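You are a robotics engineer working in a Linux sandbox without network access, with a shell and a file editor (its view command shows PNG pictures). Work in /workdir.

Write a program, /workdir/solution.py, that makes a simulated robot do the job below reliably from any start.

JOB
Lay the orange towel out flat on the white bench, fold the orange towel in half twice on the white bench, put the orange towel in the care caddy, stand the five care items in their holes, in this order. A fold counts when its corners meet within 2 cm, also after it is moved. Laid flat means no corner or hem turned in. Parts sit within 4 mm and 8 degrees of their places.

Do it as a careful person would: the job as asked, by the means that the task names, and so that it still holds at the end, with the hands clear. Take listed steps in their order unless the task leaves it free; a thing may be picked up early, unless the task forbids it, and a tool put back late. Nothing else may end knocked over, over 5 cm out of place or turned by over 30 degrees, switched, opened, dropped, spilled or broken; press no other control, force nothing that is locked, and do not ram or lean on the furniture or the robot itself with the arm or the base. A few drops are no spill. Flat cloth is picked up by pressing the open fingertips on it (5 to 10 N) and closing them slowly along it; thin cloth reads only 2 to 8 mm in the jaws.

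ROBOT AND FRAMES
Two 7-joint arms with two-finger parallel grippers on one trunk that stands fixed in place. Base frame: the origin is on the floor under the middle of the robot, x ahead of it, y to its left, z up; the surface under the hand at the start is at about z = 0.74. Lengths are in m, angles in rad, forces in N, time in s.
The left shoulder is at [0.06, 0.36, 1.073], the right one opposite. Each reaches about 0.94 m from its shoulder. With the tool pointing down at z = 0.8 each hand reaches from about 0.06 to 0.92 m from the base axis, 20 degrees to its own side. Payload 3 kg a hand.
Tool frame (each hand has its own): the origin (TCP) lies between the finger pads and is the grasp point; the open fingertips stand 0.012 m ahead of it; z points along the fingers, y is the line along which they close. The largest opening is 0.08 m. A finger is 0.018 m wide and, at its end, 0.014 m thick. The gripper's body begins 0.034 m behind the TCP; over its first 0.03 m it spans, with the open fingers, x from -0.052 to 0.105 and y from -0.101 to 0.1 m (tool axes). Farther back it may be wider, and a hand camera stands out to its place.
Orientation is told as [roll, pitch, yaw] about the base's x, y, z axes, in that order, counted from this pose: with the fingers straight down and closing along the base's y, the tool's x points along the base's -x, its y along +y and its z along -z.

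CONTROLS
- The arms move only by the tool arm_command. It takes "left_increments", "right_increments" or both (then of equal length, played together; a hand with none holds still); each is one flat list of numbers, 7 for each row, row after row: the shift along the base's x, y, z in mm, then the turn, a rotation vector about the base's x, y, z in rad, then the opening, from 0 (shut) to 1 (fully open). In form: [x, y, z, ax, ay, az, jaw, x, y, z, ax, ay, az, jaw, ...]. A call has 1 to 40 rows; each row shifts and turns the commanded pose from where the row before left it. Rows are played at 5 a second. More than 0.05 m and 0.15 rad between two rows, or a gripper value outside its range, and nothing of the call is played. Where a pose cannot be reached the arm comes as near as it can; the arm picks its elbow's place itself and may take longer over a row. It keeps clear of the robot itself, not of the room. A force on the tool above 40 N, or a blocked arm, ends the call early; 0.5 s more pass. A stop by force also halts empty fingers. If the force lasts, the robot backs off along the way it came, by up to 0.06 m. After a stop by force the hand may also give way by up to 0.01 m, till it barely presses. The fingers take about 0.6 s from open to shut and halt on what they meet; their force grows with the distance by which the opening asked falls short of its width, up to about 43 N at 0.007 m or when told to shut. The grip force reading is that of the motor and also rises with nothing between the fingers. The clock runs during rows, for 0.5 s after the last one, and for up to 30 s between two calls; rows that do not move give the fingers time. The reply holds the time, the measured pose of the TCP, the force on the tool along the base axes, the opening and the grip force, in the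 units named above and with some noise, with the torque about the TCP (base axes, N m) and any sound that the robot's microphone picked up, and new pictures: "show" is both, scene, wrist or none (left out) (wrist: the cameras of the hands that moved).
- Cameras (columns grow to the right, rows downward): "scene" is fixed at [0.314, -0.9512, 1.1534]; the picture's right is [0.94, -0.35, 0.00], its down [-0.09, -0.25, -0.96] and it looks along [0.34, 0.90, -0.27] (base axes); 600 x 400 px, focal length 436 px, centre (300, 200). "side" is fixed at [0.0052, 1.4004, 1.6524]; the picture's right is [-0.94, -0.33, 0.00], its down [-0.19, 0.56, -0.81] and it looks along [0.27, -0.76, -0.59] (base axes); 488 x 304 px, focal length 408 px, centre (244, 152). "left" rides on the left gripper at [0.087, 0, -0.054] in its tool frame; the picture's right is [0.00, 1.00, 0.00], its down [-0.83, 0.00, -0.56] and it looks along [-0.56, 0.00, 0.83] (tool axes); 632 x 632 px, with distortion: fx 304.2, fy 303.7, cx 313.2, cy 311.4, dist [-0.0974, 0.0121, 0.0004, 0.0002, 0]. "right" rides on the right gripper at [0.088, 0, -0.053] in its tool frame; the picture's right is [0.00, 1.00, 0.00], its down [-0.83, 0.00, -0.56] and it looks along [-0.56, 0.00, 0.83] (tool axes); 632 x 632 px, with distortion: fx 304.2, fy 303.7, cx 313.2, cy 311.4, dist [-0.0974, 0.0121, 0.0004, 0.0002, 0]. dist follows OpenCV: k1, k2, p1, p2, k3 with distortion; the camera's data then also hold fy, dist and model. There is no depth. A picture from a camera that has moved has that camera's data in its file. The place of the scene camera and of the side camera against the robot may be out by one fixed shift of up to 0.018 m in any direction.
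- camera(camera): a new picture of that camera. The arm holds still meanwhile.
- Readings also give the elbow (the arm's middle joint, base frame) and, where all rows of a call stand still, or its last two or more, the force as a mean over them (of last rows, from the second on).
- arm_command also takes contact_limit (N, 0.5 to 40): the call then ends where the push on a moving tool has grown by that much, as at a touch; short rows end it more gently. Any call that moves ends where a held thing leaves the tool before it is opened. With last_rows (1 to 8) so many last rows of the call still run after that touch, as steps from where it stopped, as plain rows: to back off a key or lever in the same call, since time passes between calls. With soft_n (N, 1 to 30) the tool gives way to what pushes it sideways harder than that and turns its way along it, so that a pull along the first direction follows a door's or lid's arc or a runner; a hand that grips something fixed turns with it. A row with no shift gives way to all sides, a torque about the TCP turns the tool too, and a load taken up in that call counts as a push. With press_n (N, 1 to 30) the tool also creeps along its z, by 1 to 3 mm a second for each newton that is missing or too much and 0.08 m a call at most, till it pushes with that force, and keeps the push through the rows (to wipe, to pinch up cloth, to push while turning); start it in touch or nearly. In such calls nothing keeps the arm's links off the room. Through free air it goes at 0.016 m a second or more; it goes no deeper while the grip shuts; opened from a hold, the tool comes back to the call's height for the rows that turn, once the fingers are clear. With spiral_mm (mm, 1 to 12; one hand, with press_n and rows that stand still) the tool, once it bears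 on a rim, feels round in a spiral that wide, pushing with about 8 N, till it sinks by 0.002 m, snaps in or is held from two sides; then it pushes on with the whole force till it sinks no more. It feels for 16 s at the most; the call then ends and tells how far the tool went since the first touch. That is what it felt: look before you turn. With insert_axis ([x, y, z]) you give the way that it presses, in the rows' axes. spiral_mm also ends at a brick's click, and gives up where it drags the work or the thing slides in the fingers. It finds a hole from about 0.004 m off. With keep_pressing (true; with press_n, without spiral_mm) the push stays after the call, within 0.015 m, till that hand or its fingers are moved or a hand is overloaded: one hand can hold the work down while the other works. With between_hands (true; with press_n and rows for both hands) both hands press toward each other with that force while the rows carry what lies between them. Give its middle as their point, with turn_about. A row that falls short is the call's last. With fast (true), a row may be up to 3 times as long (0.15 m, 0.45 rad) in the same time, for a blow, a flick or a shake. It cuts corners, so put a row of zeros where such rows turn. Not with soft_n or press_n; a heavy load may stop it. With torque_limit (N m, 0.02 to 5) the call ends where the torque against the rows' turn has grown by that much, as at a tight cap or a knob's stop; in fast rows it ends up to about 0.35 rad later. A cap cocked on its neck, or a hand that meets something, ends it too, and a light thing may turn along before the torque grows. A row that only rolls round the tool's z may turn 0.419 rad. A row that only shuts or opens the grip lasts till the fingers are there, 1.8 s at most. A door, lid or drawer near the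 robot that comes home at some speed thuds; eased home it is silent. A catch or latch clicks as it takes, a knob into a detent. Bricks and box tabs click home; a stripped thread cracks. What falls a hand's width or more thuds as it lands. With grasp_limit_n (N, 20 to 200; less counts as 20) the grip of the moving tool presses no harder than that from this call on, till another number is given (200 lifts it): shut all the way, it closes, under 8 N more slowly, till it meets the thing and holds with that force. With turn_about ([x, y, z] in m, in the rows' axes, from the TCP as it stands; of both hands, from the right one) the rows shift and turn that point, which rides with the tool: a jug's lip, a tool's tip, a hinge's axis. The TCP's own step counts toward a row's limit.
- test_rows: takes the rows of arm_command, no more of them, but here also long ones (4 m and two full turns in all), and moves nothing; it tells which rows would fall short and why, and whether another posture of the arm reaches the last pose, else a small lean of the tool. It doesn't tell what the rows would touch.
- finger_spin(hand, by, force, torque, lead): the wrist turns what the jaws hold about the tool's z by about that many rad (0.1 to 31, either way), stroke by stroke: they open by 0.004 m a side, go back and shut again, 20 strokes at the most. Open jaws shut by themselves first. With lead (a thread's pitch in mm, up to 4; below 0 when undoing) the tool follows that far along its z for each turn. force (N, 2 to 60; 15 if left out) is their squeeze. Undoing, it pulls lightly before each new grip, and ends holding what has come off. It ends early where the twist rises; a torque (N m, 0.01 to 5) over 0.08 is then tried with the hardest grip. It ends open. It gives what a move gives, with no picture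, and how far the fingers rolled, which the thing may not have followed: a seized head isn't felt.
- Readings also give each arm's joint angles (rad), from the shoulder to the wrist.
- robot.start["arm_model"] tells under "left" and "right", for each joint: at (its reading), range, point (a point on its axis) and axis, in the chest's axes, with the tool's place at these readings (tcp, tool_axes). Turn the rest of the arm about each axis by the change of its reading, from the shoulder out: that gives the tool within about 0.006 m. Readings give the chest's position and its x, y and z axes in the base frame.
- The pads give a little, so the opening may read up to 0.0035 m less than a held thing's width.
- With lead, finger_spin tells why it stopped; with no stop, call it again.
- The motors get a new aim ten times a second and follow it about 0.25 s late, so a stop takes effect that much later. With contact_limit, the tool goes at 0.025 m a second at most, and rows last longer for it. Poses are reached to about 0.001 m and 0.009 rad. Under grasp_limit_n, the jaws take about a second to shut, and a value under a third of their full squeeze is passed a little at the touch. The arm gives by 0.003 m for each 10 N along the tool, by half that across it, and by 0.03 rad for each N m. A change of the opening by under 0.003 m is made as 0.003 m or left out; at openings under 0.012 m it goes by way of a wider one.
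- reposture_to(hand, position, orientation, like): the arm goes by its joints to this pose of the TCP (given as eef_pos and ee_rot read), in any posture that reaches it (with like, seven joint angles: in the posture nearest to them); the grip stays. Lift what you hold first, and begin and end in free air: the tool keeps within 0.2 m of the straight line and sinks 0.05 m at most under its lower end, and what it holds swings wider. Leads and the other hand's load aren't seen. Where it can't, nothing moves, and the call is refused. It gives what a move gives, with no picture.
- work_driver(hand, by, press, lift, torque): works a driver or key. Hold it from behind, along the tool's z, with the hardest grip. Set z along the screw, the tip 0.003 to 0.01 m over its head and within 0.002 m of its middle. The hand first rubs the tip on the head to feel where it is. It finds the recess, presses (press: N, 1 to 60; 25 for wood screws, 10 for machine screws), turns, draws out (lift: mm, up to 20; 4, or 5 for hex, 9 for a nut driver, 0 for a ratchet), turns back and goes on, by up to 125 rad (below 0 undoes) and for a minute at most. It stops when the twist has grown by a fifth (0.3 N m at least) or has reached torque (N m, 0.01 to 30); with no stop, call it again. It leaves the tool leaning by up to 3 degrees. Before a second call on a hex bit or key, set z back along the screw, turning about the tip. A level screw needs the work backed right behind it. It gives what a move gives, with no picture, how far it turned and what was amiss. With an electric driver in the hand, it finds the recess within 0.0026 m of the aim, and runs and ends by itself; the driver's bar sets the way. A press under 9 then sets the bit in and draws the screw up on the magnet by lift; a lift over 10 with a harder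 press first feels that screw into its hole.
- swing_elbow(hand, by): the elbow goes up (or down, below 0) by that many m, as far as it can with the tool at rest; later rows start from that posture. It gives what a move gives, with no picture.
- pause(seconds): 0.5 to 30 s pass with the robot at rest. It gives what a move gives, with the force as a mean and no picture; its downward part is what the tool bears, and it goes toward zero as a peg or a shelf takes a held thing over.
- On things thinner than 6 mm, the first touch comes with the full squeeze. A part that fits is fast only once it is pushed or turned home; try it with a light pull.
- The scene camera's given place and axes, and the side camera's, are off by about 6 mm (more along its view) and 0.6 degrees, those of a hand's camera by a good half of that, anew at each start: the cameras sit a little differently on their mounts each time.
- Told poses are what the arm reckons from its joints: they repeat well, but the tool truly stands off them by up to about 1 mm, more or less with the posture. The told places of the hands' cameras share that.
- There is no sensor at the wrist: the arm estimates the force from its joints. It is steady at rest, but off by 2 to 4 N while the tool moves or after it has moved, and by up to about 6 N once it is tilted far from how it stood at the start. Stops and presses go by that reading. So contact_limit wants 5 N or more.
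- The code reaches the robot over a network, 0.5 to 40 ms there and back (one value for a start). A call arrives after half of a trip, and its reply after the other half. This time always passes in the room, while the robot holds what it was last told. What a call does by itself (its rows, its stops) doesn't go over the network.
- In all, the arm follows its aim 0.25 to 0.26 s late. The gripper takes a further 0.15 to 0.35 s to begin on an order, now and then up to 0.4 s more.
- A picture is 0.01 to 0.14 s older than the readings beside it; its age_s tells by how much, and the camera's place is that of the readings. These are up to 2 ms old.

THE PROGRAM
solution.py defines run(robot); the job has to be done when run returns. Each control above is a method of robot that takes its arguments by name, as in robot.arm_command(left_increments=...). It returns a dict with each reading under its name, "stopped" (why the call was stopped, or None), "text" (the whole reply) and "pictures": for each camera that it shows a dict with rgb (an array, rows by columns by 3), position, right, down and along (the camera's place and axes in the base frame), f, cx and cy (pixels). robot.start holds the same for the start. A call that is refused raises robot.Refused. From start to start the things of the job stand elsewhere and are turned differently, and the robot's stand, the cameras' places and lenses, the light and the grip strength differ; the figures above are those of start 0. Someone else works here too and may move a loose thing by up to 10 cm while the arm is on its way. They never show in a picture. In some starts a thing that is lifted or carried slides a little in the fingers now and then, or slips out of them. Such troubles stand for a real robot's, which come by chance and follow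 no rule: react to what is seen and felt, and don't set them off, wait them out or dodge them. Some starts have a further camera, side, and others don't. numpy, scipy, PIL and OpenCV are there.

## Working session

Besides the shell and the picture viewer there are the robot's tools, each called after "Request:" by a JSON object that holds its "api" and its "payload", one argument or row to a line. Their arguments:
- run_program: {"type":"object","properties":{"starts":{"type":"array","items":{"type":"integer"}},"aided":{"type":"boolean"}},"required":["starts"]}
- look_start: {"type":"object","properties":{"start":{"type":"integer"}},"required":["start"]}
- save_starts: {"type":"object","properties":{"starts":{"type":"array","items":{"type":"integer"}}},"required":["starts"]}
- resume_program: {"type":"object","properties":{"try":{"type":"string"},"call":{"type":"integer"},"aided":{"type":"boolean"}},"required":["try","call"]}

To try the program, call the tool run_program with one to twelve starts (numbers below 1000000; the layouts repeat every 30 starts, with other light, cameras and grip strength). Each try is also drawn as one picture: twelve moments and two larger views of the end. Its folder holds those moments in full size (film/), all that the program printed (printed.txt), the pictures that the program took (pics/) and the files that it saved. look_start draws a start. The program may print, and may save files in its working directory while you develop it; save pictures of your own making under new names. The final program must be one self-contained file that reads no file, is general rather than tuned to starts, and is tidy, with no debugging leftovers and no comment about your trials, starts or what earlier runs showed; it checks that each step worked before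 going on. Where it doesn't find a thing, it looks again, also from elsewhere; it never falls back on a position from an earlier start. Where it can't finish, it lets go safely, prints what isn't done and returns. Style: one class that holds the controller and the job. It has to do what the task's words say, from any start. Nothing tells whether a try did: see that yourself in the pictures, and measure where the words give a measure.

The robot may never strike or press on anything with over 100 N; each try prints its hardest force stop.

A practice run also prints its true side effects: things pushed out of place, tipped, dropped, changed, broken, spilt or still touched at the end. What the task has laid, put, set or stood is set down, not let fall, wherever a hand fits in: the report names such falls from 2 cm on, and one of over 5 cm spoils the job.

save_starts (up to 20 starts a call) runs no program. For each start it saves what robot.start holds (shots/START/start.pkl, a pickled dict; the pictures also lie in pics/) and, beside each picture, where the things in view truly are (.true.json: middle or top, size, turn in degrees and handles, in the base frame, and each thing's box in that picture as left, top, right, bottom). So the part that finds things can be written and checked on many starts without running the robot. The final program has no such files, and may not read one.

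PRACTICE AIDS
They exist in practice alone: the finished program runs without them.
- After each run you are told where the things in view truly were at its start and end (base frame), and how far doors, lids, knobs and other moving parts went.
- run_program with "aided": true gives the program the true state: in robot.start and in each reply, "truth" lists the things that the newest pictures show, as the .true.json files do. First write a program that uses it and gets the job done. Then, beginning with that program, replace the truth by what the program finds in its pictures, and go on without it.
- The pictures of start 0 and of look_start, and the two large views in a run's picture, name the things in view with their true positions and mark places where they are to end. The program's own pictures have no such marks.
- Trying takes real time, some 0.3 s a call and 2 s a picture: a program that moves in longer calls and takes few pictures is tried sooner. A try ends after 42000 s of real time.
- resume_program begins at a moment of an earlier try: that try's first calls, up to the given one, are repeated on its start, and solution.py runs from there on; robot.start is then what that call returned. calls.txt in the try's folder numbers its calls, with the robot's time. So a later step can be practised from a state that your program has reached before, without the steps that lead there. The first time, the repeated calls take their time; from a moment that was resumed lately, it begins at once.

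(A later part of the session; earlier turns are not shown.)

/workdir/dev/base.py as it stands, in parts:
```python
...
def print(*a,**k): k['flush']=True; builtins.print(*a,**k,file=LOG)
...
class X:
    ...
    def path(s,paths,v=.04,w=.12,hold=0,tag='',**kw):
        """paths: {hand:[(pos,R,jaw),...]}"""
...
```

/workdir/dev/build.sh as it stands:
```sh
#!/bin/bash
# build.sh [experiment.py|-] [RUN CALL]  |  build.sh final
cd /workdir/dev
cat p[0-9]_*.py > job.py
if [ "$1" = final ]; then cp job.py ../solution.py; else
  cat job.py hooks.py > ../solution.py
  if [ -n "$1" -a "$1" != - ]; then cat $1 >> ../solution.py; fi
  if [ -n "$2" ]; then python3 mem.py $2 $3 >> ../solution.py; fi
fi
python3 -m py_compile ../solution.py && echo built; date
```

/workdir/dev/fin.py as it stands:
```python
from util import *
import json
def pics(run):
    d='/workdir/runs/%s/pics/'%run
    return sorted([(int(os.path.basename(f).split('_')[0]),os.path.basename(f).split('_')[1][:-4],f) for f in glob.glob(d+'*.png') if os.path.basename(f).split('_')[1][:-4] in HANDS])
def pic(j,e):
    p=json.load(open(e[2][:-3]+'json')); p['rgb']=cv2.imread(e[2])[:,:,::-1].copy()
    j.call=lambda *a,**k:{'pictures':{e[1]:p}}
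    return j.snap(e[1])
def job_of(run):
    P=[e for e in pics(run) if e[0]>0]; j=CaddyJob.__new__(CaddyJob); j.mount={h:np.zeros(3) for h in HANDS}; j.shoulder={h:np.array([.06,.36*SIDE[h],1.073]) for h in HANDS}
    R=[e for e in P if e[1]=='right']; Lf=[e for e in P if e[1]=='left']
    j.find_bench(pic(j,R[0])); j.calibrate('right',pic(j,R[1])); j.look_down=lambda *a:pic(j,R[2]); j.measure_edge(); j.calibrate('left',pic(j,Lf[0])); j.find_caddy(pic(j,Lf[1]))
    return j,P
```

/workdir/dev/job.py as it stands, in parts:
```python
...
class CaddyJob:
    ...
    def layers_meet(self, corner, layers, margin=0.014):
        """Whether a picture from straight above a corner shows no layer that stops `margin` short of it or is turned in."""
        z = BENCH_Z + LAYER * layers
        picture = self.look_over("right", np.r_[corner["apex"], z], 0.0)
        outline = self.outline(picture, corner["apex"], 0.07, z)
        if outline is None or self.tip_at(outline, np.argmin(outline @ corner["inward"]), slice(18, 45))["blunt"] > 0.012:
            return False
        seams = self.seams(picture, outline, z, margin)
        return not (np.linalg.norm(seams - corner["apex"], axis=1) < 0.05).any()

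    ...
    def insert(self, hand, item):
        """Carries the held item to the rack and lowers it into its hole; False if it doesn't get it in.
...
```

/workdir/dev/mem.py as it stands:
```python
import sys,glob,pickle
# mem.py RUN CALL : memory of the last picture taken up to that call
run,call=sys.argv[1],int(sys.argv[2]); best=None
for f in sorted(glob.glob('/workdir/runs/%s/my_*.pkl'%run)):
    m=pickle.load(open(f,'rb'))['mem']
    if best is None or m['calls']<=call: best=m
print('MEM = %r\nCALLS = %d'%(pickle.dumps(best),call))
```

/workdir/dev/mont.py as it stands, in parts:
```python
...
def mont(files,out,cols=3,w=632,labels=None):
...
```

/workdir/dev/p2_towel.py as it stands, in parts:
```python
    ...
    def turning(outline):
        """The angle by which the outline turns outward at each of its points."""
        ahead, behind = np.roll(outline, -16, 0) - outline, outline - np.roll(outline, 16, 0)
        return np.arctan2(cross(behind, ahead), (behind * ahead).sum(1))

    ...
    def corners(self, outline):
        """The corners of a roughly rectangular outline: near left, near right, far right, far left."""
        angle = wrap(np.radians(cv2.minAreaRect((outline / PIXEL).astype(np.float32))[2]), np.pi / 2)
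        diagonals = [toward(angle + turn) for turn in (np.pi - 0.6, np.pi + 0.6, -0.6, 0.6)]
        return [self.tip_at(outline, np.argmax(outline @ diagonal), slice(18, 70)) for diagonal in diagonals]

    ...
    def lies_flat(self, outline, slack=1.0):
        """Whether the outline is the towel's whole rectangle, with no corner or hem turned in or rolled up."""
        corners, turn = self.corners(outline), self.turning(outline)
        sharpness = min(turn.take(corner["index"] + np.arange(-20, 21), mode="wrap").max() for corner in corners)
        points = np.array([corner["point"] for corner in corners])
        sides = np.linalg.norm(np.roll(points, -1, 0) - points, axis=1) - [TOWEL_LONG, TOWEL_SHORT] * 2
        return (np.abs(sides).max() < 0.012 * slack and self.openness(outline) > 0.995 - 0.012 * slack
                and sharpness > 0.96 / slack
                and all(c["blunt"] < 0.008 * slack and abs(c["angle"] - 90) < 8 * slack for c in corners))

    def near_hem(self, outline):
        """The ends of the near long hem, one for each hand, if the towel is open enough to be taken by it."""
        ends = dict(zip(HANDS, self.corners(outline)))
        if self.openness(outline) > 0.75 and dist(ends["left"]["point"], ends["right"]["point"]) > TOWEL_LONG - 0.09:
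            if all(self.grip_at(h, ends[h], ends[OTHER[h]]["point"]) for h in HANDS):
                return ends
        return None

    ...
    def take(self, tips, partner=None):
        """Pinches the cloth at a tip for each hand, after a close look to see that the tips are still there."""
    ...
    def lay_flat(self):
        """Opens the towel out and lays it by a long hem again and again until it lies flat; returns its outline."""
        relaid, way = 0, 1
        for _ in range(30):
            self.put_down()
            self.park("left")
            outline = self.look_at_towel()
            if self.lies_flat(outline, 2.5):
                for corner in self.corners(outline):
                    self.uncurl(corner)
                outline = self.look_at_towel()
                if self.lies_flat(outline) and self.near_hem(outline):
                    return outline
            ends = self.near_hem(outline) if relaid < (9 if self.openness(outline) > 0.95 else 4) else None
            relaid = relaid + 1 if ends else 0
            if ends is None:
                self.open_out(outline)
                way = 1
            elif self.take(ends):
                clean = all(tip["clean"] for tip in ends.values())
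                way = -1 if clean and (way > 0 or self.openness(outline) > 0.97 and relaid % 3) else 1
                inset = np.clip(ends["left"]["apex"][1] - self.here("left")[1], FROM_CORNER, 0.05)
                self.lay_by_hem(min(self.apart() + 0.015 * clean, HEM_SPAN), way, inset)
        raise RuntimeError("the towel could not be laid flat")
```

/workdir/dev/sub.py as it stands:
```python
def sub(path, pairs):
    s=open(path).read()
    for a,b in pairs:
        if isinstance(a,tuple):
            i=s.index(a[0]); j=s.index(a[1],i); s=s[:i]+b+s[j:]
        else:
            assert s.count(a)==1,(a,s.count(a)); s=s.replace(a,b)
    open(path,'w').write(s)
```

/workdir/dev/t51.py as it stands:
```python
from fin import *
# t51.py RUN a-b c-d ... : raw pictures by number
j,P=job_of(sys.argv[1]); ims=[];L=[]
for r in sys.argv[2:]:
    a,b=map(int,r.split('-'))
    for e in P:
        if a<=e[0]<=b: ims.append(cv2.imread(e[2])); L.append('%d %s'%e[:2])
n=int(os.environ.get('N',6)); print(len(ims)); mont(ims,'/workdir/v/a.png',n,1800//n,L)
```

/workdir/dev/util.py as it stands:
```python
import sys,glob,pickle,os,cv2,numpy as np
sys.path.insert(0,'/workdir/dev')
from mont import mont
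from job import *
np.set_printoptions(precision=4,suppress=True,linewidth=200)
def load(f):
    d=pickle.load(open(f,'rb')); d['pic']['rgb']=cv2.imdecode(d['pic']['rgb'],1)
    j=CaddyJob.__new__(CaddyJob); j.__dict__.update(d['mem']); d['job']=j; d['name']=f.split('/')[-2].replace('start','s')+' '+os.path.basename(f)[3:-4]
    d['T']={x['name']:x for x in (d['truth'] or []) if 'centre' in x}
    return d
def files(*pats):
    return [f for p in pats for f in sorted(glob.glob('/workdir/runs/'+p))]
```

```bash
cd /workdir/runs/085_start784; grep -E "^[<>] (stand|set_down|set_upright|draw_out)|TEXT" log.txt | cut -c1-170 | head -120; cd ../../dev; N=8 python t51.py 084_start795 790-900
```

```text
> stand green 
      TEXT ['stopped in row 3 (left hand): the held thing left the tool; the commanded pose is now the measured one']
< stand False t=713 #27 real=1413
> stand green 
> set_down left 0.0870 
      TEXT ["stopped in row 3 (left hand): the force on the tool changed by as much as was asked; the commanded pose now lies on the row's line, as far along as the tool 
< set_down None t=740 #44 real=1443
< stand False t=740 #44 real=1443
> stand green 
> set_upright green [ 0.492 -0.073  0.762] 0.0349 
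> set_down right 0.0830 None 0.9208 
      TEXT ['stopped in row 15 (right hand): the held thing left the tool; the commanded pose is now the measured one']
< set_down None t=776 #61 real=1476
< set_upright None t=776 #61 real=1476
< stand False t=776 #61 real=1476
> stand green 
> set_upright green [ 0.496 -0.117  0.757] 1.0123 
      TEXT ['stopped in row 3 (right hand): the held thing left the tool; the commanded pose is now the measured one']
      TEXT ["stopped in row 3 (left hand): the force on the tool changed by as much as was asked; the commanded pose now lies on the row's line, as far along as the tool 
> draw_out green [ 0.496 -0.117  0.757] 1.0123 <(504, 3)> 
< draw_out None t=840 #90 real=1529
< set_upright None t=840 #90 real=1529
< stand False t=840 #90 real=1529
> stand green 
> set_upright green [ 0.462 -0.11   0.763] 1.0821 
> set_down right 0.0830 None 0.9208 
      TEXT ["stopped in row 6 (right hand): the force on the tool changed by as much as was asked; the commanded pose now lies on the row's line, as far along as the tool
< set_down None t=879 #108 real=1571
< set_upright None t=879 #108 real=1571
< stand False t=879 #108 real=1571
> stand green 
      TEXT ["stopped in row 12 (left hand): the force on the tool changed by as much as was asked; the commanded pose now lies on the row's line, as far along as the tool
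< stand True t=926 #134 real=1621
> stand mini 
> set_upright mini [ 0.365 -0.081  0.753] 0.0000 
      TEXT ['stopped in row 3 (right hand): the held thing left the tool; the commanded pose is now the measured one']
> set_down left 0.0200 -0.0000 
      TEXT ["stopped in row 7 (left hand): the force on the tool changed by as much as was asked; the commanded pose now lies on the row's line, as far along as the tool 
< set_down None t=980 #162 real=1669
< set_upright None t=980 #162 real=1669
< stand False t=980 #162 real=1669
> stand mini 
> set_upright mini [ 0.398 -0.082  0.754] -0.0175 
> set_down right 0.0710 None 0.9208 
      TEXT ["stopped in row 6 (right hand): the force on the tool changed by as much as was asked; the commanded pose now lies on the row's line, as far along as the tool
< set_down None t=1020 #181 real=1713
< set_upright None t=1020 #181 real=1713
< stand False t=1020 #181 real=1713
> stand mini 
      TEXT ["stopped in row 14 (left hand): the force on the tool changed by as much as was asked; the commanded pose now lies on the row's line, as far along as the tool
< stand True t=1068 #208 real=1762
> stand cedar 
< stand False t=1099 #227 real=1795
> stand cedar 
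> set_upright cedar [ 0.393 -0.106  0.763] 5.0440 
> set_down left 0.0200 -0.0000 
      TEXT ["stopped in row 6 (left hand): the force on the tool changed by as much as was asked; the commanded pose now lies on the row's line, as far along as the tool 
< set_down None t=1130 #246 real=1830
< set_upright None t=1130 #246 real=1830
< stand False t=1130 #246 real=1830
> stand cedar 
> set_upright cedar [ 0.406 -0.081  0.756] 0.0000 
> set_down right 0.0460 None 0.9208 
      TEXT ["stopped in row 6 (right hand): the force on the tool changed by as much as was asked; the commanded pose now lies on the row's line, as far along as the tool
< set_down None t=1167 #264 real=1867
< set_upright None t=1167 #264 real=1867
< stand False t=1167 #264 real=1867
> stand cedar 
      TEXT ["stopped in row 15 (left hand): the force on the tool changed by as much as was asked; the commanded pose now lies on the row's line, as far along as the tool
< stand True t=1216 #290 real=1920
> stand suede 
< stand False t=1247 #308 real=1955
> stand suede 
> set_upright suede [ 0.376 -0.064  0.751] 2.2515 
> set_down right 0.0530 None 0.9208 
      TEXT ["stopped in row 7 (right hand): the force on the tool changed by as much as was asked; the commanded pose now lies on the row's line, as far along as the tool
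< set_down None t=1288 #327 real=1997
< set_upright None t=1288 #327 real=1997
< stand False t=1288 #327 real=1997
> stand suede 
      TEXT ["stopped in row 15 (left hand): the force on the tool changed by as much as was asked; the commanded pose now lies on the row's line, as far along as the tool
< stand True t=1340 #354 real=2052
> stand round 
< stand False t=1372 #373 real=2085
> stand round 
> set_upright round [ 0.376 -0.068  0.748] 2.2166 
> set_down left 0.0200 -0.0000 
      TEXT ["stopped in row 7 (left hand): the force on the tool changed by as much as was asked; the commanded pose now lies on the row's line, as far along as the tool 
< set_down None t=1414 #392 real=2126
< set_upright None t=1414 #392 real=2126
< stand False t=1414 #392 real=2126
> stand round 
> set_upright round [ 0.41  -0.081  0.749] 0.0000 
> set_down right 0.0760 None 0.9208 
      TEXT ["stopped in row 7 (right hand): the force on the tool changed by as much as was asked; the commanded pose now lies on the row's line, as far along as the tool
< set_down None t=1450 #410 real=2162
< set_upright None t=1450 #410 real=2162
< stand False t=1450 #410 real=2162
> stand round 
      TEXT ["stopped in row 13 (left hand): the force on the tool changed by as much as was asked; the commanded pose now lies on the row's line, as far along as the tool
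< stand True t=1497 #436 real=2212
21
```

View /workdir/v/a.png

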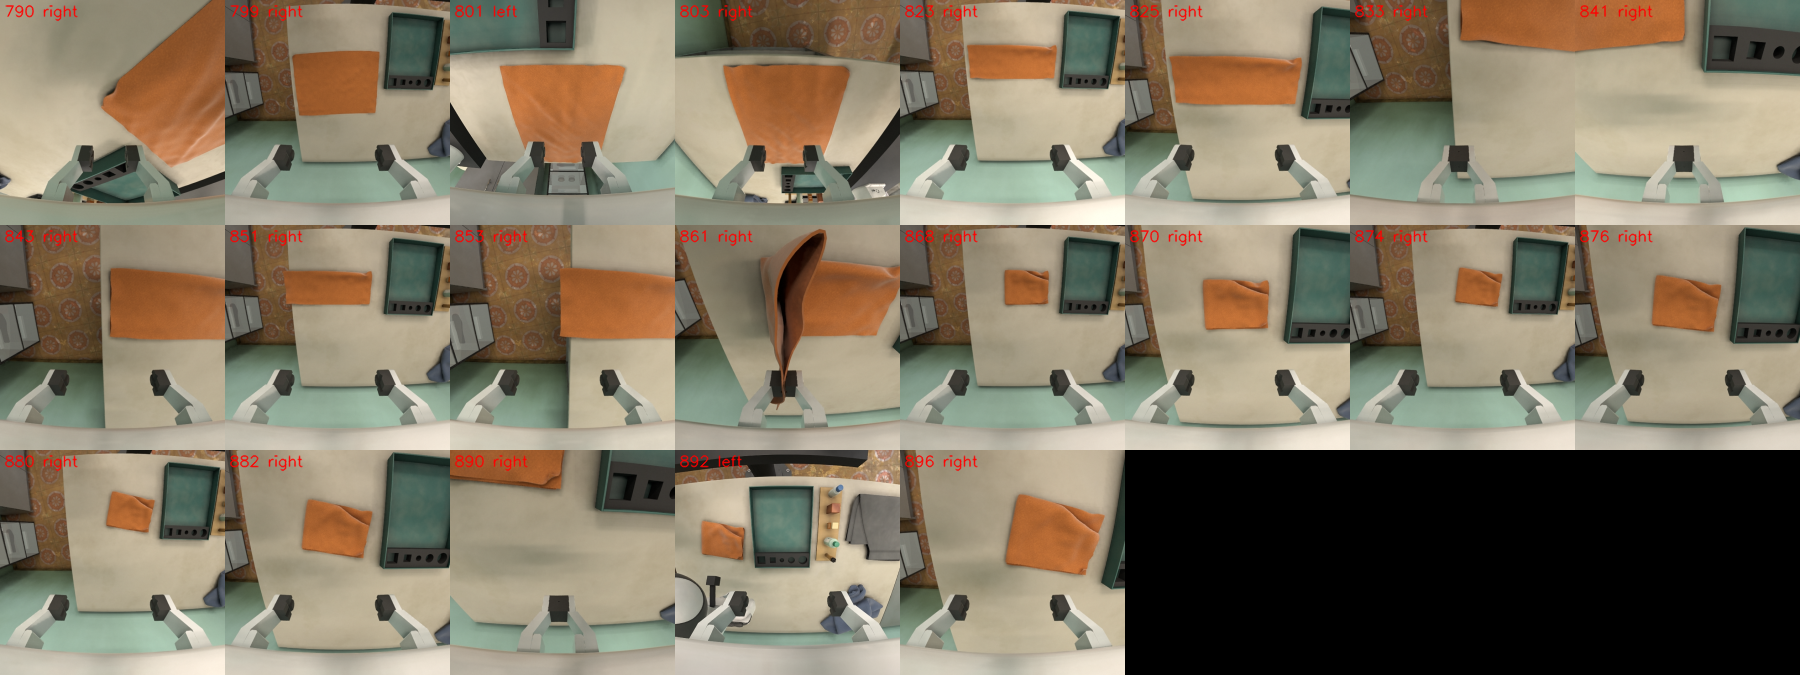

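```bash
cd /workdir/dev; python - <<'EOF'
from sub import sub
sub('p2_towel.py',[
('''        corners, turn = self.corners(outline), self.turning(outline)
        sharpness = min(turn.take(corner["index"] + np.arange(-20, 21), mode="wrap").max() for corner in corners)
''','''        corners = self.corners(outline)
'''),
('''                and sharpness > 0.96 / slack
''',''),
(' turned in or rolled up."""',' turned in."""'),
('''    def near_hem(self, outline):''','''    def sharpness(self, outline):
        """How sharply the outline turns at its roundest corner: little, if that one is rolled up."""
        turn = self.turning(outline)
        return min(turn.take(corner["index"] + np.arange(-20, 21), mode="wrap").max() for corner in self.corners(outline))

    def near_hem(self, outline):'''),
('''        relaid, way = 0, 1
''','''        relaid, way, sharp = 0, 1, 0.96
'''),
('''                if self.lies_flat(outline) and self.near_hem(outline):
                    return outline
''','''                if self.lies_flat(outline) and self.near_hem(outline):
                    if self.sharpness(outline) > sharp:
                        return outline
                    sharp -= 0.04       # a corner may have taken a lasting bend
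'''),
])
EOF
./build.sh final; cp job.py final_v5.txt; diff final_v4.txt final_v5.txt; python -m pyflakes ../solution.py 2>&1 | head; python - <<'EOF'
import pickle,sys
sys.path.insert(0,'/workdir/dev')
from job import *
j=CaddyJob.__new__(CaddyJob); D=pickle.load(open('/tmp/flat.pkl','rb'))
print(sorted(round(float(j.sharpness(d['o'])),2) for d in D if d['i']==0)[:12])
EOF
```

```text
built
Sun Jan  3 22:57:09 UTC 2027
448a449,454
>     @staticmethod
>     def turning(outline):
>         """The angle by which the outline turns outward at each of its points."""
>         ahead, behind = np.roll(outline, -16, 0) - outline, outline - np.roll(outline, 16, 0)
>         return np.arctan2(cross(behind, ahead), (behind * ahead).sum(1))
> 
451,452c457
<         ahead, behind = np.roll(outline, -16, 0) - outline, outline - np.roll(outline, 16, 0)
<         turn = np.arctan2(cross(behind, ahead), (behind * ahead).sum(1))
---
>         turn = self.turning(outline)
490a496,500
>     def sharpness(self, outline):
>         """How sharply the outline turns at its roundest corner: little, if that one is rolled up."""
>         turn = self.turning(outline)
>         return min(turn.take(corner["index"] + np.arange(-20, 21), mode="wrap").max() for corner in self.corners(outline))
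> 
885c895
<         relaid, way = 0, 1
---
>         relaid, way, sharp = 0, 1, 0.96
895c905,907
<                     return outline
---
>                     if self.sharpness(outline) > sharp:
>                         return outline
>                     sharp -= 0.04       # a corner may have taken a lasting bend
1395,1396c1407,1412
<         self.travel(hand, pose(xy, 0.87 + foot, yaw), 0.87 + foot)
<         self.go(hand, *[tilted(xy, z + foot, yaw, tilt) for z in (0.85, BENCH_Z + 0.025)], step=0.03)
---
>         at, low = self.here(hand), BENCH_Z + 0.025 + foot
>         if tilt and at[1] < self.wall_y() - 0.08:       # with nothing in the way, it is lifted no higher than need be
>             self.go(hand, pose(at, low, at[5]), pose(xy, low, yaw), tilted(xy, low, yaw, tilt), step=0.015)
>         else:
>             self.travel(hand, pose(xy, 0.87 + foot, yaw), 0.87 + foot)
>             self.go(hand, tilted(xy, 0.85 + foot, yaw, tilt), tilted(xy, low, yaw, tilt), step=0.03)
python3.13: No module named pyflakes
[0.82, 0.9, 0.92, 0.93, 1.02, 1.04, 1.04, 1.05, 1.1, 1.15, 1.16, 1.16]
```

Request:
{"api": "run_program", "payload": {
  "starts": [810,812,813,814,818,819,828,830,831,833,835,837]
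}}

```text
start 810: the program ran to its end; ended at 788 s after 418 calls; force stops 1, the hardest at 45 N; side effects: none; picture: runs/086_start810/film.png
truly, at the start (base frame, m): orange towel middle [0.44, -0.198, 0.761], its own corners [[0.451, -0.31, 0.747], [0.416, -0.243, 0.741], [0.533, -0.151, 0.754], [0.415, -0.204, 0.741]], 19% lying open; white bench top [0.64, 0.179, 0.74], turned 90.0 degrees; care caddy top [0.415, 0.154, 0.744], turned 90.0 degrees; green solution bottle middle [0.492, 0.349, 0.794], turned -90.0 degrees; mini whitener bottle middle [0.306, 0.349, 0.788], turned -90.0 degrees; round dauber brush middle [0.552, 0.349, 0.79], turned -90.0 degrees; suede eraser middle [0.428, 0.349, 0.779], turned -90.0 degrees; cedar block middle [0.366, 0.349, 0.775], turned -90.0 degrees; care caddy middle [0.445, 0.154, 0.758], turned -90.0 degrees; stock board middle [0.43, 0.349, 0.744], turned -90.0 degrees; folded grey shorts middle [0.436, 0.579, 0.764], turned -89.0 degrees; folded black shorts middle [0.428, 0.576, 0.748], turned -91.0 degrees
truly, at the end (base frame, m): orange towel middle [0.431, 0.157, 0.748], its own corners [[0.522, 0.229, 0.745], [0.529, 0.226, 0.746], [0.529, 0.229, 0.748], [0.518, 0.232, 0.751]], 27% lying open; white bench top [0.64, 0.179, 0.74], turned 90.0 degrees; care caddy top [0.415, 0.154, 0.744], turned 90.0 degrees; green solution bottle middle [0.571, 0.243, 0.79], turned -135.0 degrees; mini whitener bottle middle [0.569, 0.193, 0.784], turned -113.0 degrees; round dauber brush middle [0.571, 0.153, 0.787], turned -135.0 degrees; suede eraser middle [0.571, 0.113, 0.775], turned -90.0 degrees; cedar block middle [0.57, 0.066, 0.771], turned 180.0 degrees; folded grey shorts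 middle [0.436, 0.579, 0.764], turned -89.0 degrees; folded black shorts middle [0.428, 0.576, 0.748], turned -91.0 degrees
Done: the folded towel is in the caddy and the five care items stand in their holes.

start 812: the program ran to its end; ended at 722 s after 379 calls; force stops 1, the hardest at 40 N; side effects: none; picture: runs/086_start812/film.png
truly, at the start (base frame, m): orange towel middle [0.547, -0.396, 0.761], its own corners [[0.556, -0.505, 0.747], [0.524, -0.436, 0.741], [0.602, -0.331, 0.771], [0.499, -0.419, 0.741]], 24% lying open; white bench top [0.69, -0.021, 0.74], turned 90.0 degrees; care caddy top [0.465, -0.046, 0.744], turned 90.0 degrees; green solution bottle middle [0.542, 0.149, 0.794], turned -90.0 degrees; mini whitener bottle middle [0.356, 0.149, 0.788], turned -90.0 degrees; round dauber brush middle [0.602, 0.149, 0.79], turned -90.0 degrees; suede eraser middle [0.491, 0.152, 0.779], turned -153.0 degrees; cedar block middle [0.416, 0.149, 0.775], turned -90.0 degrees; stock board middle [0.48, 0.149, 0.744], turned -90.0 degrees; care caddy middle [0.495, -0.046, 0.758], turned -90.0 degrees
truly, at the end (base frame, m): orange towel middle [0.476, -0.044, 0.748], its own corners [[0.566, 0.02, 0.745], [0.572, 0.024, 0.746], [0.571, 0.026, 0.747], [0.571, 0.021, 0.755]], 26% lying open; white bench top [0.69, -0.021, 0.74], turned 90.0 degrees; care caddy top [0.465, -0.046, 0.744], turned 90.0 degrees; green solution bottle middle [0.62, 0.041, 0.79], turned -90.0 degrees; mini whitener bottle middle [0.619, -0.007, 0.784], turned -90.0 degrees; round dauber brush middle [0.62, -0.046, 0.787], turned -112.0 degrees; suede eraser middle [0.619, -0.085, 0.775], turned 90.0 degrees; cedar block middle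 [0.62, -0.136, 0.771], turned -180.0 degrees; folded grey shorts middle [0.486, 0.379, 0.764], turned -89.0 degrees; folded black shorts middle [0.478, 0.376, 0.748], turned -91.0 degrees
Done: the folded towel is in the caddy and the five care items stand in their holes.

start 813: the program ran to its end; ended at 1124 s after 564 calls; force stops 0; side effects: none; picture: runs/086_start813/film.png
truly, at the start (base frame, m): orange towel middle [0.416, -0.301, 0.764], its own corners [[0.49, -0.395, 0.753], [0.424, -0.368, 0.742], [0.441, -0.169, 0.741], [0.397, -0.345, 0.741]], 18% lying open; white bench top [0.64, 0.029, 0.74], turned 90.0 degrees; care caddy top [0.415, 0.004, 0.744], turned 90.0 degrees; green solution bottle middle [0.492, 0.199, 0.794], turned -90.0 degrees; mini whitener bottle middle [0.306, 0.199, 0.788], turned -90.0 degrees; round dauber brush middle [0.552, 0.199, 0.79], turned -90.0 degrees; suede eraser middle [0.441, 0.197, 0.779], turned 171.0 degrees; cedar block middle [0.366, 0.199, 0.775], turned -90.0 degrees; care caddy middle [0.445, 0.004, 0.758], turned -90.0 degrees; stock board middle [0.43, 0.199, 0.744], turned -90.0 degrees; folded grey shorts middle [0.436, 0.429, 0.764], turned -89.0 degrees; folded black shorts middle [0.428, 0.426, 0.748], turned -91.0 degrees
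truly, at the end (base frame, m): orange towel middle [0.43, 0.001, 0.748], its own corners [[0.526, 0.067, 0.748], [0.524, 0.062, 0.746], [0.528, 0.069, 0.752], [0.527, 0.069, 0.75]], 26% lying open; white bench top [0.64, 0.029, 0.74], turned 90.0 degrees; care caddy top [0.415, 0.004, 0.744], turned 90.0 degrees; green solution bottle middle [0.569, 0.092, 0.79], turned -112.0 degrees; mini whitener bottle middle [0.569, 0.044, 0.784], turned -112.0 degrees; round dauber brush middle [0.57, 0.004, 0.787], turned -113.0 degrees; suede eraser middle [0.571, -0.036, 0.775], turned 90.0 degrees; cedar block middle [0.57, -0.086, 0.771], turned -90.0 degrees; folded grey shorts middle [0.436, 0.429, 0.764], turned -89.0 degrees; folded black shorts middle [0.428, 0.426, 0.748], turned -91.0 degrees
Done: the folded towel is in the caddy and the five care items stand in their holes.

start 814: the program ran to its end; ended at 2543 s after 1193 calls; force stops 2, the hardest at 58 N; side effects: none; picture: runs/086_start814/film.png
truly, at the start (base frame, m): orange towel middle [0.442, -0.175, 0.763], its own corners [[0.517, -0.247, 0.748], [0.443, -0.202, 0.741], [0.473, -0.061, 0.757], [0.424, -0.243, 0.744]], 17% lying open; white bench top [0.64, 0.179, 0.74], turned 90.0 degrees; care caddy top [0.415, 0.154, 0.744], turned 90.0 degrees; green solution bottle middle [0.492, 0.349, 0.794], turned -90.0 degrees; mini whitener bottle middle [0.283, 0.355, 0.788], turned 175.0 degrees; round dauber brush middle [0.552, 0.349, 0.79], turned -90.0 degrees; suede eraser middle [0.428, 0.349, 0.779], turned -90.0 degrees; cedar block middle [0.366, 0.349, 0.775], turned -90.0 degrees; stock board middle [0.43, 0.349, 0.744], turned -90.0 degrees; care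 caddy middle [0.445, 0.154, 0.758], turned -90.0 degrees; folded grey shorts middle [0.436, 0.579, 0.764], turned -89.0 degrees; blue work shorts middle [0.862, 0.533, 0.768], its own corners (two of the hem, then the upper outer ends) [[0.907, 0.486, 0.741], [0.894, 0.594, 0.741], [0.912, 0.584, 0.764], [0.949, 0.532, 0.743]], the middle of its top edge [0.868, 0.623, 0.776], 24% lying open; folded black shorts middle [0.428, 0.576, 0.748], turned -91.0 degrees
truly, at the end (base frame, m): orange towel middle [0.427, 0.155, 0.748], its own corners [[0.525, 0.219, 0.746], [0.523, 0.215, 0.745], [0.523, 0.222, 0.754], [0.525, 0.222, 0.747]], 26% lying open; white bench top [0.64, 0.179, 0.74], turned 90.0 degrees; care caddy top [0.415, 0.154, 0.744], turned 90.0 degrees; green solution bottle middle [0.571, 0.242, 0.79], turned -135.0 degrees; mini whitener bottle middle [0.57, 0.194, 0.784], turned 152.0 degrees; round dauber brush middle [0.571, 0.152, 0.787], turned -135.0 degrees; suede eraser middle [0.569, 0.114, 0.775], turned -90.0 degrees; cedar block middle [0.57, 0.064, 0.771], turned 180.0 degrees; folded grey shorts middle [0.436, 0.579, 0.764], turned -89.0 degrees; folded black shorts middle [0.428, 0.576, 0.748], turned -91.0 degrees
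Done: the folded towel is in the caddy and the five care items stand in their holes.

start 818: the program ran to its end; ended at 702 s after 371 calls; force stops 0; side effects: none; picture: runs/086_start818/film.png
truly, at the start (base frame, m): orange towel middle [0.543, -0.208, 0.761], its own corners [[0.625, -0.291, 0.753], [0.555, -0.27, 0.743], [0.586, -0.169, 0.758], [0.526, -0.261, 0.741]], 21% lying open; white bench top [0.69, 0.129, 0.74], turned 90.0 degrees; care caddy top [0.465, 0.104, 0.744], turned 90.0 degrees; green solution bottle middle [0.542, 0.299, 0.794], turned -90.0 degrees; mini whitener bottle middle [0.356, 0.299, 0.788], turned -90.0 degrees; round dauber brush middle [0.602, 0.299, 0.79], turned -90.0 degrees; suede eraser middle [0.478, 0.299, 0.779], turned -90.0 degrees; cedar block middle [0.416, 0.299, 0.775], turned -90.0 degrees; stock board middle [0.48, 0.299, 0.744], turned -90.0 degrees; folded grey shorts middle [0.486, 0.529, 0.764], turned -89.0 degrees; folded black shorts middle [0.478, 0.526, 0.748], turned -91.0 degrees; care caddy middle [0.495, 0.104, 0.758], turned -90.0 degrees
truly, at the end (base frame, m): orange towel middle [0.479, 0.103, 0.748], its own corners [[0.578, 0.168, 0.748], [0.572, 0.168, 0.75], [0.569, 0.178, 0.745], [0.575, 0.172, 0.748]], 26% lying open; white bench top [0.69, 0.129, 0.74], turned 90.0 degrees; care caddy top [0.465, 0.104, 0.744], turned 90.0 degrees; green solution bottle middle [0.62, 0.191, 0.79], turned -135.0 degrees; mini whitener bottle middle [0.621, 0.143, 0.784], turned -135.0 degrees; round dauber brush middle [0.621, 0.103, 0.786], turned -136.0 degrees; suede eraser middle [0.621, 0.064, 0.775], turned -90.0 degrees; cedar block middle [0.621, 0.015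, 0.771], turned 180.0 degrees; folded grey shorts middle [0.486, 0.529, 0.764], turned -89.0 degrees; folded black shorts middle [0.478, 0.526, 0.748], turned -91.0 degrees
Done: the folded towel is in the caddy and the five care items stand in their holes.

start 819: the program ran to its end; ended at 2064 s after 996 calls; force stops 0; side effects: none; picture: runs/086_start819/film.png
truly, at the start (base frame, m): orange towel middle [0.484, -0.299, 0.761], its own corners [[0.514, -0.404, 0.753], [0.458, -0.339, 0.741], [0.578, -0.239, 0.741], [0.428, -0.313, 0.741]], 18% lying open; white bench top [0.64, 0.079, 0.74], turned 90.0 degrees; care caddy top [0.415, 0.054, 0.744], turned 90.0 degrees; green solution bottle middle [0.492, 0.249, 0.794], turned -90.0 degrees; mini whitener bottle middle [0.306, 0.249, 0.788], turned -90.0 degrees; round dauber brush middle [0.552, 0.249, 0.79], turned -90.0 degrees; suede eraser middle [0.447, 0.246, 0.779], turned 13.0 degrees; cedar block middle [0.366, 0.249, 0.775], turned -90.0 degrees; care caddy middle [0.445, 0.054, 0.758], turned -90.0 degrees; stock board middle [0.43, 0.249, 0.744], turned -90.0 degrees; folded grey shorts middle [0.436, 0.479, 0.764], turned -89.0 degrees; folded black shorts middle [0.428, 0.476, 0.748], turned -91.0 degrees
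truly, at the end (base frame, m): orange towel middle [0.433, 0.055, 0.748], its own corners [[0.523, 0.127, 0.745], [0.528, 0.126, 0.747], [0.529, 0.126, 0.749], [0.523, 0.124, 0.753]], 26% lying open; white bench top [0.64, 0.079, 0.74], turned 90.0 degrees; care caddy top [0.415, 0.054, 0.744], turned 90.0 degrees; green solution bottle middle [0.571, 0.142, 0.79], turned -114.0 degrees; mini whitener bottle middle [0.569, 0.094, 0.784], turned -112.0 degrees; round dauber brush middle [0.571, 0.054, 0.787], turned -112.0 degrees; suede eraser middle [0.571, 0.014, 0.775], turned -90.0 degrees; cedar block middle [0.57, -0.035, 0.771], turned -89.0 degrees; folded grey shorts middle [0.436, 0.479, 0.764], turned -89.0 degrees; folded black shorts middle [0.428, 0.476, 0.748], turned -91.0 degrees
Done: the folded towel is in the caddy and the five care items stand in their holes.

start 828: the program ran to its end; ended at 898 s after 498 calls; force stops 0; side effects: none; picture: runs/086_start828/film.png
truly, at the start (base frame, m): orange towel middle [0.589, -0.186, 0.759], its own corners [[0.625, -0.29, 0.741], [0.578, -0.236, 0.741], [0.672, -0.149, 0.755], [0.528, -0.164, 0.741]], 23% lying open; white bench top [0.69, 0.179, 0.74], turned 90.0 degrees; care caddy top [0.465, 0.154, 0.744], turned 90.0 degrees; green solution bottle middle [0.542, 0.349, 0.794], turned -90.0 degrees; mini whitener bottle middle [0.356, 0.349, 0.788], turned -90.0 degrees; round dauber brush middle [0.602, 0.349, 0.79], turned -90.0 degrees; suede eraser middle [0.478, 0.349, 0.779], turned -90.0 degrees; cedar block middle [0.416, 0.349, 0.775], turned -90.0 degrees; care caddy middle [0.495, 0.154, 0.758], turned -90.0 degrees; stock board middle [0.48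, 0.349, 0.744], turned -90.0 degrees; folded grey shorts middle [0.486, 0.579, 0.764], turned -89.0 degrees; folded black shorts middle [0.478, 0.576, 0.748], turned -91.0 degrees
truly, at the end (base frame, m): orange towel middle [0.478, 0.145, 0.748], its own corners [[0.572, 0.214, 0.75], [0.576, 0.212, 0.748], [0.572, 0.213, 0.747], [0.571, 0.212, 0.745]], 26% lying open; white bench top [0.69, 0.179, 0.74], turned 90.0 degrees; care caddy top [0.465, 0.154, 0.744], turned 90.0 degrees; green solution bottle middle [0.62, 0.243, 0.79], turned -135.0 degrees; mini whitener bottle middle [0.619, 0.192, 0.784], turned -97.0 degrees; round dauber brush middle [0.62, 0.154, 0.787], turned -135.0 degrees; suede eraser middle [0.62, 0.114, 0.775], turned -90.0 degrees; cedar block middle [0.62, 0.066, 0.771], turned 180.0 degrees; folded grey shorts middle [0.486, 0.579, 0.764], turned -89.0 degrees; folded black shorts middle [0.478, 0.576, 0.748], turned -91.0 degrees
Done: the folded towel is in the caddy and the five care items stand in their holes.

start 830: the program ran to its end; ended at 936 s after 489 calls; force stops 0; side effects: none; picture: runs/086_start830/film.png
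truly, at the start (base frame, m): orange towel middle [0.641, -0.363, 0.764], its own corners [[0.681, -0.466, 0.746], [0.618, -0.394, 0.741], [0.705, -0.286, 0.763], [0.61, -0.406, 0.741]], 19% lying open; white bench top [0.74, 0.029, 0.74], turned 90.0 degrees; care caddy top [0.515, 0.004, 0.744], turned 90.0 degrees; green solution bottle middle [0.592, 0.199, 0.794], turned -90.0 degrees; mini whitener bottle middle [0.406, 0.199, 0.788], turned -90.0 degrees; round dauber brush middle [0.652, 0.199, 0.79], turned -90.0 degrees; suede eraser middle [0.528, 0.199, 0.779], turned -90.0 degrees; cedar block middle [0.466, 0.199, 0.775], turned -90.0 degrees; stock board middle [0.53, 0.199, 0.744], turned -90.0 degrees; folded grey shorts middle [0.536, 0.429, 0.764], turned -89.0 degrees; folded black shorts middle [0.528, 0.426, 0.748], turned -91.0 degrees; care caddy middle [0.545, 0.004, 0.758], turned -90.0 degrees; blue work shorts middle [0.963, 0.383, 0.768], its own corners (two of the hem, then the upper outer ends) [[1.007, 0.336, 0.741], [0.994, 0.444, 0.741], [1.012, 0.434, 0.764], [1.05, 0.381, 0.743]], the middle of its top edge [0.969, 0.473, 0.776], 24% lying open
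truly, at the end (base frame, m): orange towel middle [0.52, 0.003, 0.747], its own corners [[0.61, 0.078, 0.745], [0.615, 0.073, 0.747], [0.618, 0.072, 0.748], [0.612, 0.071, 0.752]], 27% lying open; white bench top [0.74, 0.029, 0.74], turned 90.0 degrees; care caddy top [0.515, 0.004, 0.744], turned 90.0 degrees; green solution bottle middle [0.67, 0.091, 0.79], turned -135.0 degrees; mini whitener bottle middle [0.67, 0.043, 0.784], turned -145.0 degrees; round dauber brush middle [0.67, 0.003, 0.787], turned -113.0 degrees; suede eraser middle [0.671, -0.035, 0.775], turned -90.0 degrees; cedar block middle [0.671, -0.086, 0.771], turned 180.0 degrees; folded grey shorts middle [0.536, 0.429, 0.764], turned -89.0 degrees; folded black shorts middle [0.528, 0.426, 0.748], turned -91.0 degrees
Done: the folded towel is in the caddy and the five care items stand in their holes.

start 831: the program ran to its end; ended at 694 s after 373 calls; force stops 0; side effects: none; picture: runs/086_start831/film.png
truly, at the start (base frame, m): orange towel middle [0.596, -0.22, 0.759], its own corners [[0.604, -0.323, 0.757], [0.562, -0.259, 0.741], [0.68, -0.15, 0.76], [0.52, -0.25, 0.756]], 23% lying open; white bench top [0.69, 0.129, 0.74], turned 90.0 degrees; care caddy top [0.465, 0.104, 0.744], turned 90.0 degrees; green solution bottle middle [0.542, 0.299, 0.794], turned -90.0 degrees; mini whitener bottle middle [0.356, 0.299, 0.788], turned -90.0 degrees; round dauber brush middle [0.602, 0.299, 0.79], turned -90.0 degrees; suede eraser middle [0.478, 0.299, 0.779], turned -90.0 degrees; cedar block middle [0.416, 0.299, 0.775], turned -90.0 degrees; care caddy middle [0.495, 0.104, 0.758], turned -90.0 degrees; stock board middle [0.48, 0.299,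 0.744], turned -90.0 degrees; folded grey shorts middle [0.486, 0.529, 0.764], turned -89.0 degrees
truly, at the end (base frame, m): orange towel middle [0.478, 0.104, 0.748], its own corners [[0.567, 0.174, 0.745], [0.571, 0.174, 0.746], [0.574, 0.174, 0.748], [0.573, 0.17, 0.754]], 24% lying open; white bench top [0.69, 0.129, 0.74], turned 90.0 degrees; care caddy top [0.465, 0.104, 0.744], turned 90.0 degrees; green solution bottle middle [0.621, 0.192, 0.79], turned -135.0 degrees; mini whitener bottle middle [0.621, 0.143, 0.784], turned -135.0 degrees; round dauber brush middle [0.62, 0.103, 0.787], turned -135.0 degrees; suede eraser middle [0.62, 0.065, 0.775], turned -90.0 degrees; cedar block middle [0.621, 0.016, 0.771], turned 180.0 degrees; folded grey shorts middle [0.486, 0.529, 0.764], turned -89.0 degrees; folded black shorts middle [0.478, 0.526, 0.748], turned -91.0 degrees
Done: the folded towel is in the caddy and the five care items stand in their holes.

start 833: the program ran to its end; ended at 978 s after 500 calls; force stops 0; side effects: none; picture: runs/086_start833/film.png
truly, at the start (base frame, m): orange towel middle [0.526, -0.205, 0.76], its own corners [[0.529, -0.319, 0.755], [0.493, -0.255, 0.741], [0.629, -0.158, 0.741], [0.497, -0.185, 0.742]], 20% lying open; white bench top [0.69, 0.129, 0.74], turned 90.0 degrees; care caddy top [0.465, 0.104, 0.744], turned 90.0 degrees; green solution bottle middle [0.542, 0.299, 0.794], turned -90.0 degrees; mini whitener bottle middle [0.34, 0.31, 0.788], turned 91.0 degrees; round dauber brush middle [0.602, 0.299, 0.79], turned -90.0 degrees; suede eraser middle [0.478, 0.299, 0.779], turned -90.0 degrees; cedar block middle [0.395, 0.302, 0.775], turned -62.0 degrees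; stock board middle [0.48, 0.299, 0.744], turned -90.0 degrees; care caddy middle [0.495, 0.104, 0.758], turned -90.0 degrees; folded grey shorts middle [0.486, 0.529, 0.764], turned -89.0 degrees; folded black shorts middle [0.478, 0.526, 0.748], turned -91.0 degrees; blue work shorts middle [0.912, 0.483, 0.768], its own corners (two of the hem, then the upper outer ends) [[0.957, 0.436, 0.741], [0.944, 0.545, 0.741], [0.962, 0.534, 0.764], [0.999, 0.482, 0.743]], the middle of its top edge [0.918, 0.573, 0.776], 24% lying open
truly, at the end (base frame, m): orange towel middle [0.481, 0.105, 0.748], its own corners [[0.57, 0.178, 0.745], [0.575, 0.179, 0.747], [0.575, 0.173, 0.748], [0.573, 0.173, 0.755]], 26% lying open; white bench top [0.69, 0.129, 0.74], turned 90.0 degrees; care caddy top [0.465, 0.104, 0.744], turned 90.0 degrees; green solution bottle middle [0.621, 0.192, 0.79], turned -135.0 degrees; mini whitener bottle middle [0.62, 0.144, 0.784], turned 46.0 degrees; round dauber brush middle [0.62, 0.104, 0.786], turned -136.0 degrees; suede eraser middle [0.621, 0.063, 0.775], turned -90.0 degrees; cedar block middle [0.62, 0.016, 0.771], turned -90.0 degrees; folded grey shorts middle [0.486, 0.529, 0.764], turned -89.0 degrees; folded black shorts middle [0.478, 0.526, 0.748], turned -91.0 degrees
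Done: the folded towel is in the caddy and the five care items stand in their holes.

start 835: the program ran to its end; ended at 2452 s after 1194 calls; force stops 1, the hardest at 40 N; side effects: none; picture: runs/086_start835/film.png
truly, at the start (base frame, m): orange towel middle [0.447, -0.17, 0.76], its own corners [[0.515, -0.262, 0.762], [0.46, -0.236, 0.742], [0.502, -0.021, 0.746], [0.396, -0.209, 0.741]], 20% lying open; white bench top [0.64, 0.179, 0.74], turned 90.0 degrees; care caddy top [0.415, 0.154, 0.744], turned 90.0 degrees; green solution bottle middle [0.492, 0.349, 0.794], turned -90.0 degrees; mini whitener bottle middle [0.296, 0.355, 0.788], turned 101.0 degrees; round dauber brush middle [0.552, 0.349, 0.79], turned -90.0 degrees; suede eraser middle [0.428, 0.349, 0.779], turned -90.0 degrees; cedar block middle [0.366, 0.349, 0.775], turned -90.0 degrees; stock board middle [0.43, 0.349, 0.744], turned -90.0 degrees; care caddy middle [0.445, 0.154, 0.758], turned -90.0 degrees; folded grey shorts middle [0.436, 0.579, 0.764], turned -89.0 degrees; folded black shorts middle [0.428, 0.576, 0.748], turned -91.0 degrees
truly, at the end (base frame, m): orange towel middle [0.429, 0.152, 0.748], its own corners [[0.523, 0.221, 0.754], [0.525, 0.219, 0.746], [0.526, 0.217, 0.745], [0.523, 0.211, 0.745]], 26% lying open; white bench top [0.64, 0.179, 0.74], turned 90.0 degrees; care caddy top [0.415, 0.154, 0.744], turned 90.0 degrees; green solution bottle middle [0.569, 0.243, 0.79], turned -135.0 degrees; mini whitener bottle middle [0.569, 0.193, 0.784], turned 79.0 degrees; round dauber brush middle [0.57, 0.154, 0.787], turned -135.0 degrees; suede eraser middle [0.569, 0.115, 0.775], turned -90.0 degrees; cedar block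 middle [0.569, 0.064, 0.771], turned 180.0 degrees; folded grey shorts middle [0.436, 0.579, 0.764], turned -89.0 degrees; folded black shorts middle [0.428, 0.576, 0.748], turned -91.0 degrees
Done: the folded towel is in the caddy and the five care items stand in their holes.

start 837: the program ran to its end; ended at 912 s after 473 calls; force stops 2, the hardest at 54 N; side effects: none; picture: runs/086_start837/film.png
truly, at the start (base frame, m): orange towel middle [0.462, -0.242, 0.759], its own corners [[0.542, -0.314, 0.759], [0.482, -0.297, 0.741], [0.501, -0.136, 0.741], [0.443, -0.265, 0.75]], 20% lying open; white bench top [0.64, 0.079, 0.74], turned 90.0 degrees; care caddy top [0.415, 0.054, 0.744], turned 90.0 degrees; green solution bottle middle [0.492, 0.249, 0.794], turned -90.0 degrees; mini whitener bottle middle [0.306, 0.249, 0.788], turned -90.0 degrees; round dauber brush middle [0.552, 0.249, 0.79], turned -90.0 degrees; suede eraser middle [0.428, 0.249, 0.779], turned -90.0 degrees; cedar block middle [0.366, 0.249, 0.775], turned -90.0 degrees; stock board middle [0.43, 0.249, 0.744], turned -90.0 degrees; care caddy middle [0.445, 0.054, 0.758], turned -90.0 degrees; folded grey shorts middle [0.436, 0.479, 0.764], turned -89.0 degrees; folded black shorts middle [0.428, 0.476, 0.748], turned -91.0 degrees
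truly, at the end (base frame, m): orange towel middle [0.426, 0.055, 0.748], its own corners [[0.524, 0.122, 0.746], [0.52, 0.12, 0.745], [0.52, 0.126, 0.749], [0.522, 0.12, 0.748]], 26% lying open; white bench top [0.64, 0.079, 0.74], turned 90.0 degrees; care caddy top [0.415, 0.054, 0.744], turned 90.0 degrees; green solution bottle middle [0.57, 0.143, 0.79], turned -135.0 degrees; mini whitener bottle middle [0.57, 0.093, 0.784], turned -135.0 degrees; round dauber brush middle [0.57, 0.054, 0.787], turned -113.0 degrees; suede eraser middle [0.569, 0.014, 0.775], turned -91.0 degrees; cedar block middle [0.569, -0.034, 0.771], turned 180.0 degrees; folded grey shorts middle [0.436, 0.479, 0.764], turned -89.0 degrees; folded black shorts middle [0.428, 0.476, 0.748], turned -91.0 degrees
Done: the folded towel is in the caddy and the five care items stand in their holes.
```

```bash
cd /workdir/dev; cmp job.py ../solution.py && cmp ../runs/086_start837/solution.py ../solution.py && echo same; python - <<'EOF'
import numpy as np
from scipy.spatial.distance import pdist
D={810:((.445,.154),[[0.522,0.229,0.745],[0.529,0.226,0.746],[0.529,0.229,0.748],[0.518,0.232,0.751]],[(.571,.243),(.569,.193),(.571,.153),(.571,.113),(.57,.066)]),
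812:((.495,-.046),[[0.566,0.02,0.745],[0.572,0.024,0.746],[0.571,0.026,0.747],[0.571,0.021,0.755]],[(.62,.041),(.619,-.007),(.62,-.046),(.619,-.085),(.62,-.136)]),
813:((.445,.004),[[0.526,0.067,0.748],[0.524,0.062,0.746],[0.528,0.069,0.752],[0.527,0.069,0.75]],[(.569,.092),(.569,.044),(.57,.004),(.571,-.036),(.57,-.086)]),
814:((.445,.154),[[0.525,0.219,0.746],[0.523,0.215,0.745],[0.523,0.222,0.754],[0.525,0.222,0.747]],[(.571,.242),(.57,.194),(.571,.152),(.569,.114),(.57,.064)]),
818:((.495,.104),[[0.578,0.168,0.748],[0.572,0.168,0.75],[0.569,0.178,0.745],[0.575,0.172,0.748]],[(.62,.191),(.621,.143),(.621,.103),(.621,.064),(.621,.015)]),
819:((.445,.054),[[0.523,0.127,0.745],[0.528,0.126,0.747],[0.529,0.126,0.749],[0.523,0.124,0.753]],[(.571,.142),(.569,.094),(.571,.054),(.571,.014),(.57,-.035)]),
828:((.495,.154),[[0.572,0.214,0.75],[0.576,0.212,0.748],[0.572,0.213,0.747],[0.571,0.212,0.745]],[(.62,.243),(.619,.192),(.62,.154),(.62,.114),(.62,.066)]),
830:((.545,.004),[[0.61,0.078,0.745],[0.615,0.073,0.747],[0.618,0.072,0.748],[0.612,0.071,0.752]],[(.67,.091),(.67,.043),(.67,.003),(.671,-.035),(.671,-.086)]),
831:((.495,.104),[[0.567,0.174,0.745],[0.571,0.174,0.746],[0.574,0.174,0.748],[0.573,0.17,0.754]],[(.621,.192),(.621,.143),(.62,.103),(.62,.065),(.621,.016)]),
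833:((.495,.104),[[0.57,0.178,0.745],[0.575,0.179,0.747],[0.575,0.173,0.748],[0.573,0.173,0.755]],[(.621,.192),(.62,.144),(.62,.104),(.621,.063),(.62,.016)]),
835:((.445,.154),[[0.523,0.221,0.754],[0.525,0.219,0.746],[0.526,0.217,0.745],[0.523,0.211,0.745]],[(.569,.243),(.569,.193),(.57,.154),(.569,.115),(.569,.064)]),
837:((.445,.054),[[0.524,0.122,0.746],[0.52,0.12,0.745],[0.52,0.126,0.749],[0.522,0.12,0.748]],[(.57,.143),(.57,.093),(.57,.054),(.569,.014),(.569,-.034)])}
H=np.array([[.125,y] for y in (.0877,.0391,-.0007,-.0403,-.0891)])
for s,(c,T,I) in D.items(): print(s,'corners %.1f mm'%(1000*pdist(T).max()),'items %.1f mm'%(1000*np.linalg.norm(np.array(I)-c-H,axis=1).max()))
EOF
cat > t60.py <<'EOF'
from fin import *
ims=[];L=[]
for d in sorted(glob.glob('/workdir/runs/086_*')):
    s=os.path.basename(d); j,P=job_of(s); V=[]; flats=0
    for k,e in enumerate(P):
        if e[1]!='left': continue
        q=json.load(open(e[2][:-3]+'json')); p=q['position']
        if abs(p[1]-j.right_y-0.6)<0.012 and 1.15<p[2]<1.2 and k+1<len(P) and P[k+1][1]=='left' and e[0]>40: V.append(e)
        if abs(p[2]-0.994)<0.03 and e[0]>30 and P[k-1][1]=='right' and k+1<len(P) and P[k+1][1]=='right' and P[k+1][0]-P[k-1][0]<=6: flats+=1
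    print(s,'item surveys',len(V),'fold rounds',flats)
    if len(V)>6:
        for e in V: ims.append(cv2.imread(e[2])[:400]); L.append('%s %d'%(s[-3:],e[0]))
mont(ims,'/workdir/v/a.png',7,280,L)
EOF
python t60.py
```

```text
same
810 corners 13.5 mm items 1.6 mm
812 corners 11.2 mm items 1.6 mm
813 corners 10.0 mm items 1.3 mm
814 corners 11.4 mm items 1.6 mm
818 corners 13.8 mm items 1.0 mm
819 corners 8.5 mm items 1.3 mm
828 corners 5.8 mm items 1.5 mm
830 corners 10.4 mm items 1.6 mm
831 corners 11.5 mm items 1.5 mm
833 corners 11.6 mm items 1.2 mm
835 corners 13.5 mm items 1.6 mm
837 corners 7.2 mm items 1.5 mm
086_start810 item surveys 6 fold rounds 1
086_start812 item surveys 6 fold rounds 1
086_start813 item surveys 7 fold rounds 1
086_start814 item surveys 6 fold rounds 1
086_start818 item surveys 6 fold rounds 1
086_start819 item surveys 6 fold rounds 3
086_start828 item surveys 7 fold rounds 1
086_start830 item surveys 10 fold rounds 1
086_start831 item surveys 6 fold rounds 1
086_start833 item surveys 6 fold rounds 1
086_start835 item surveys 7 fold rounds 3
086_start837 item surveys 6 fold rounds 1
```

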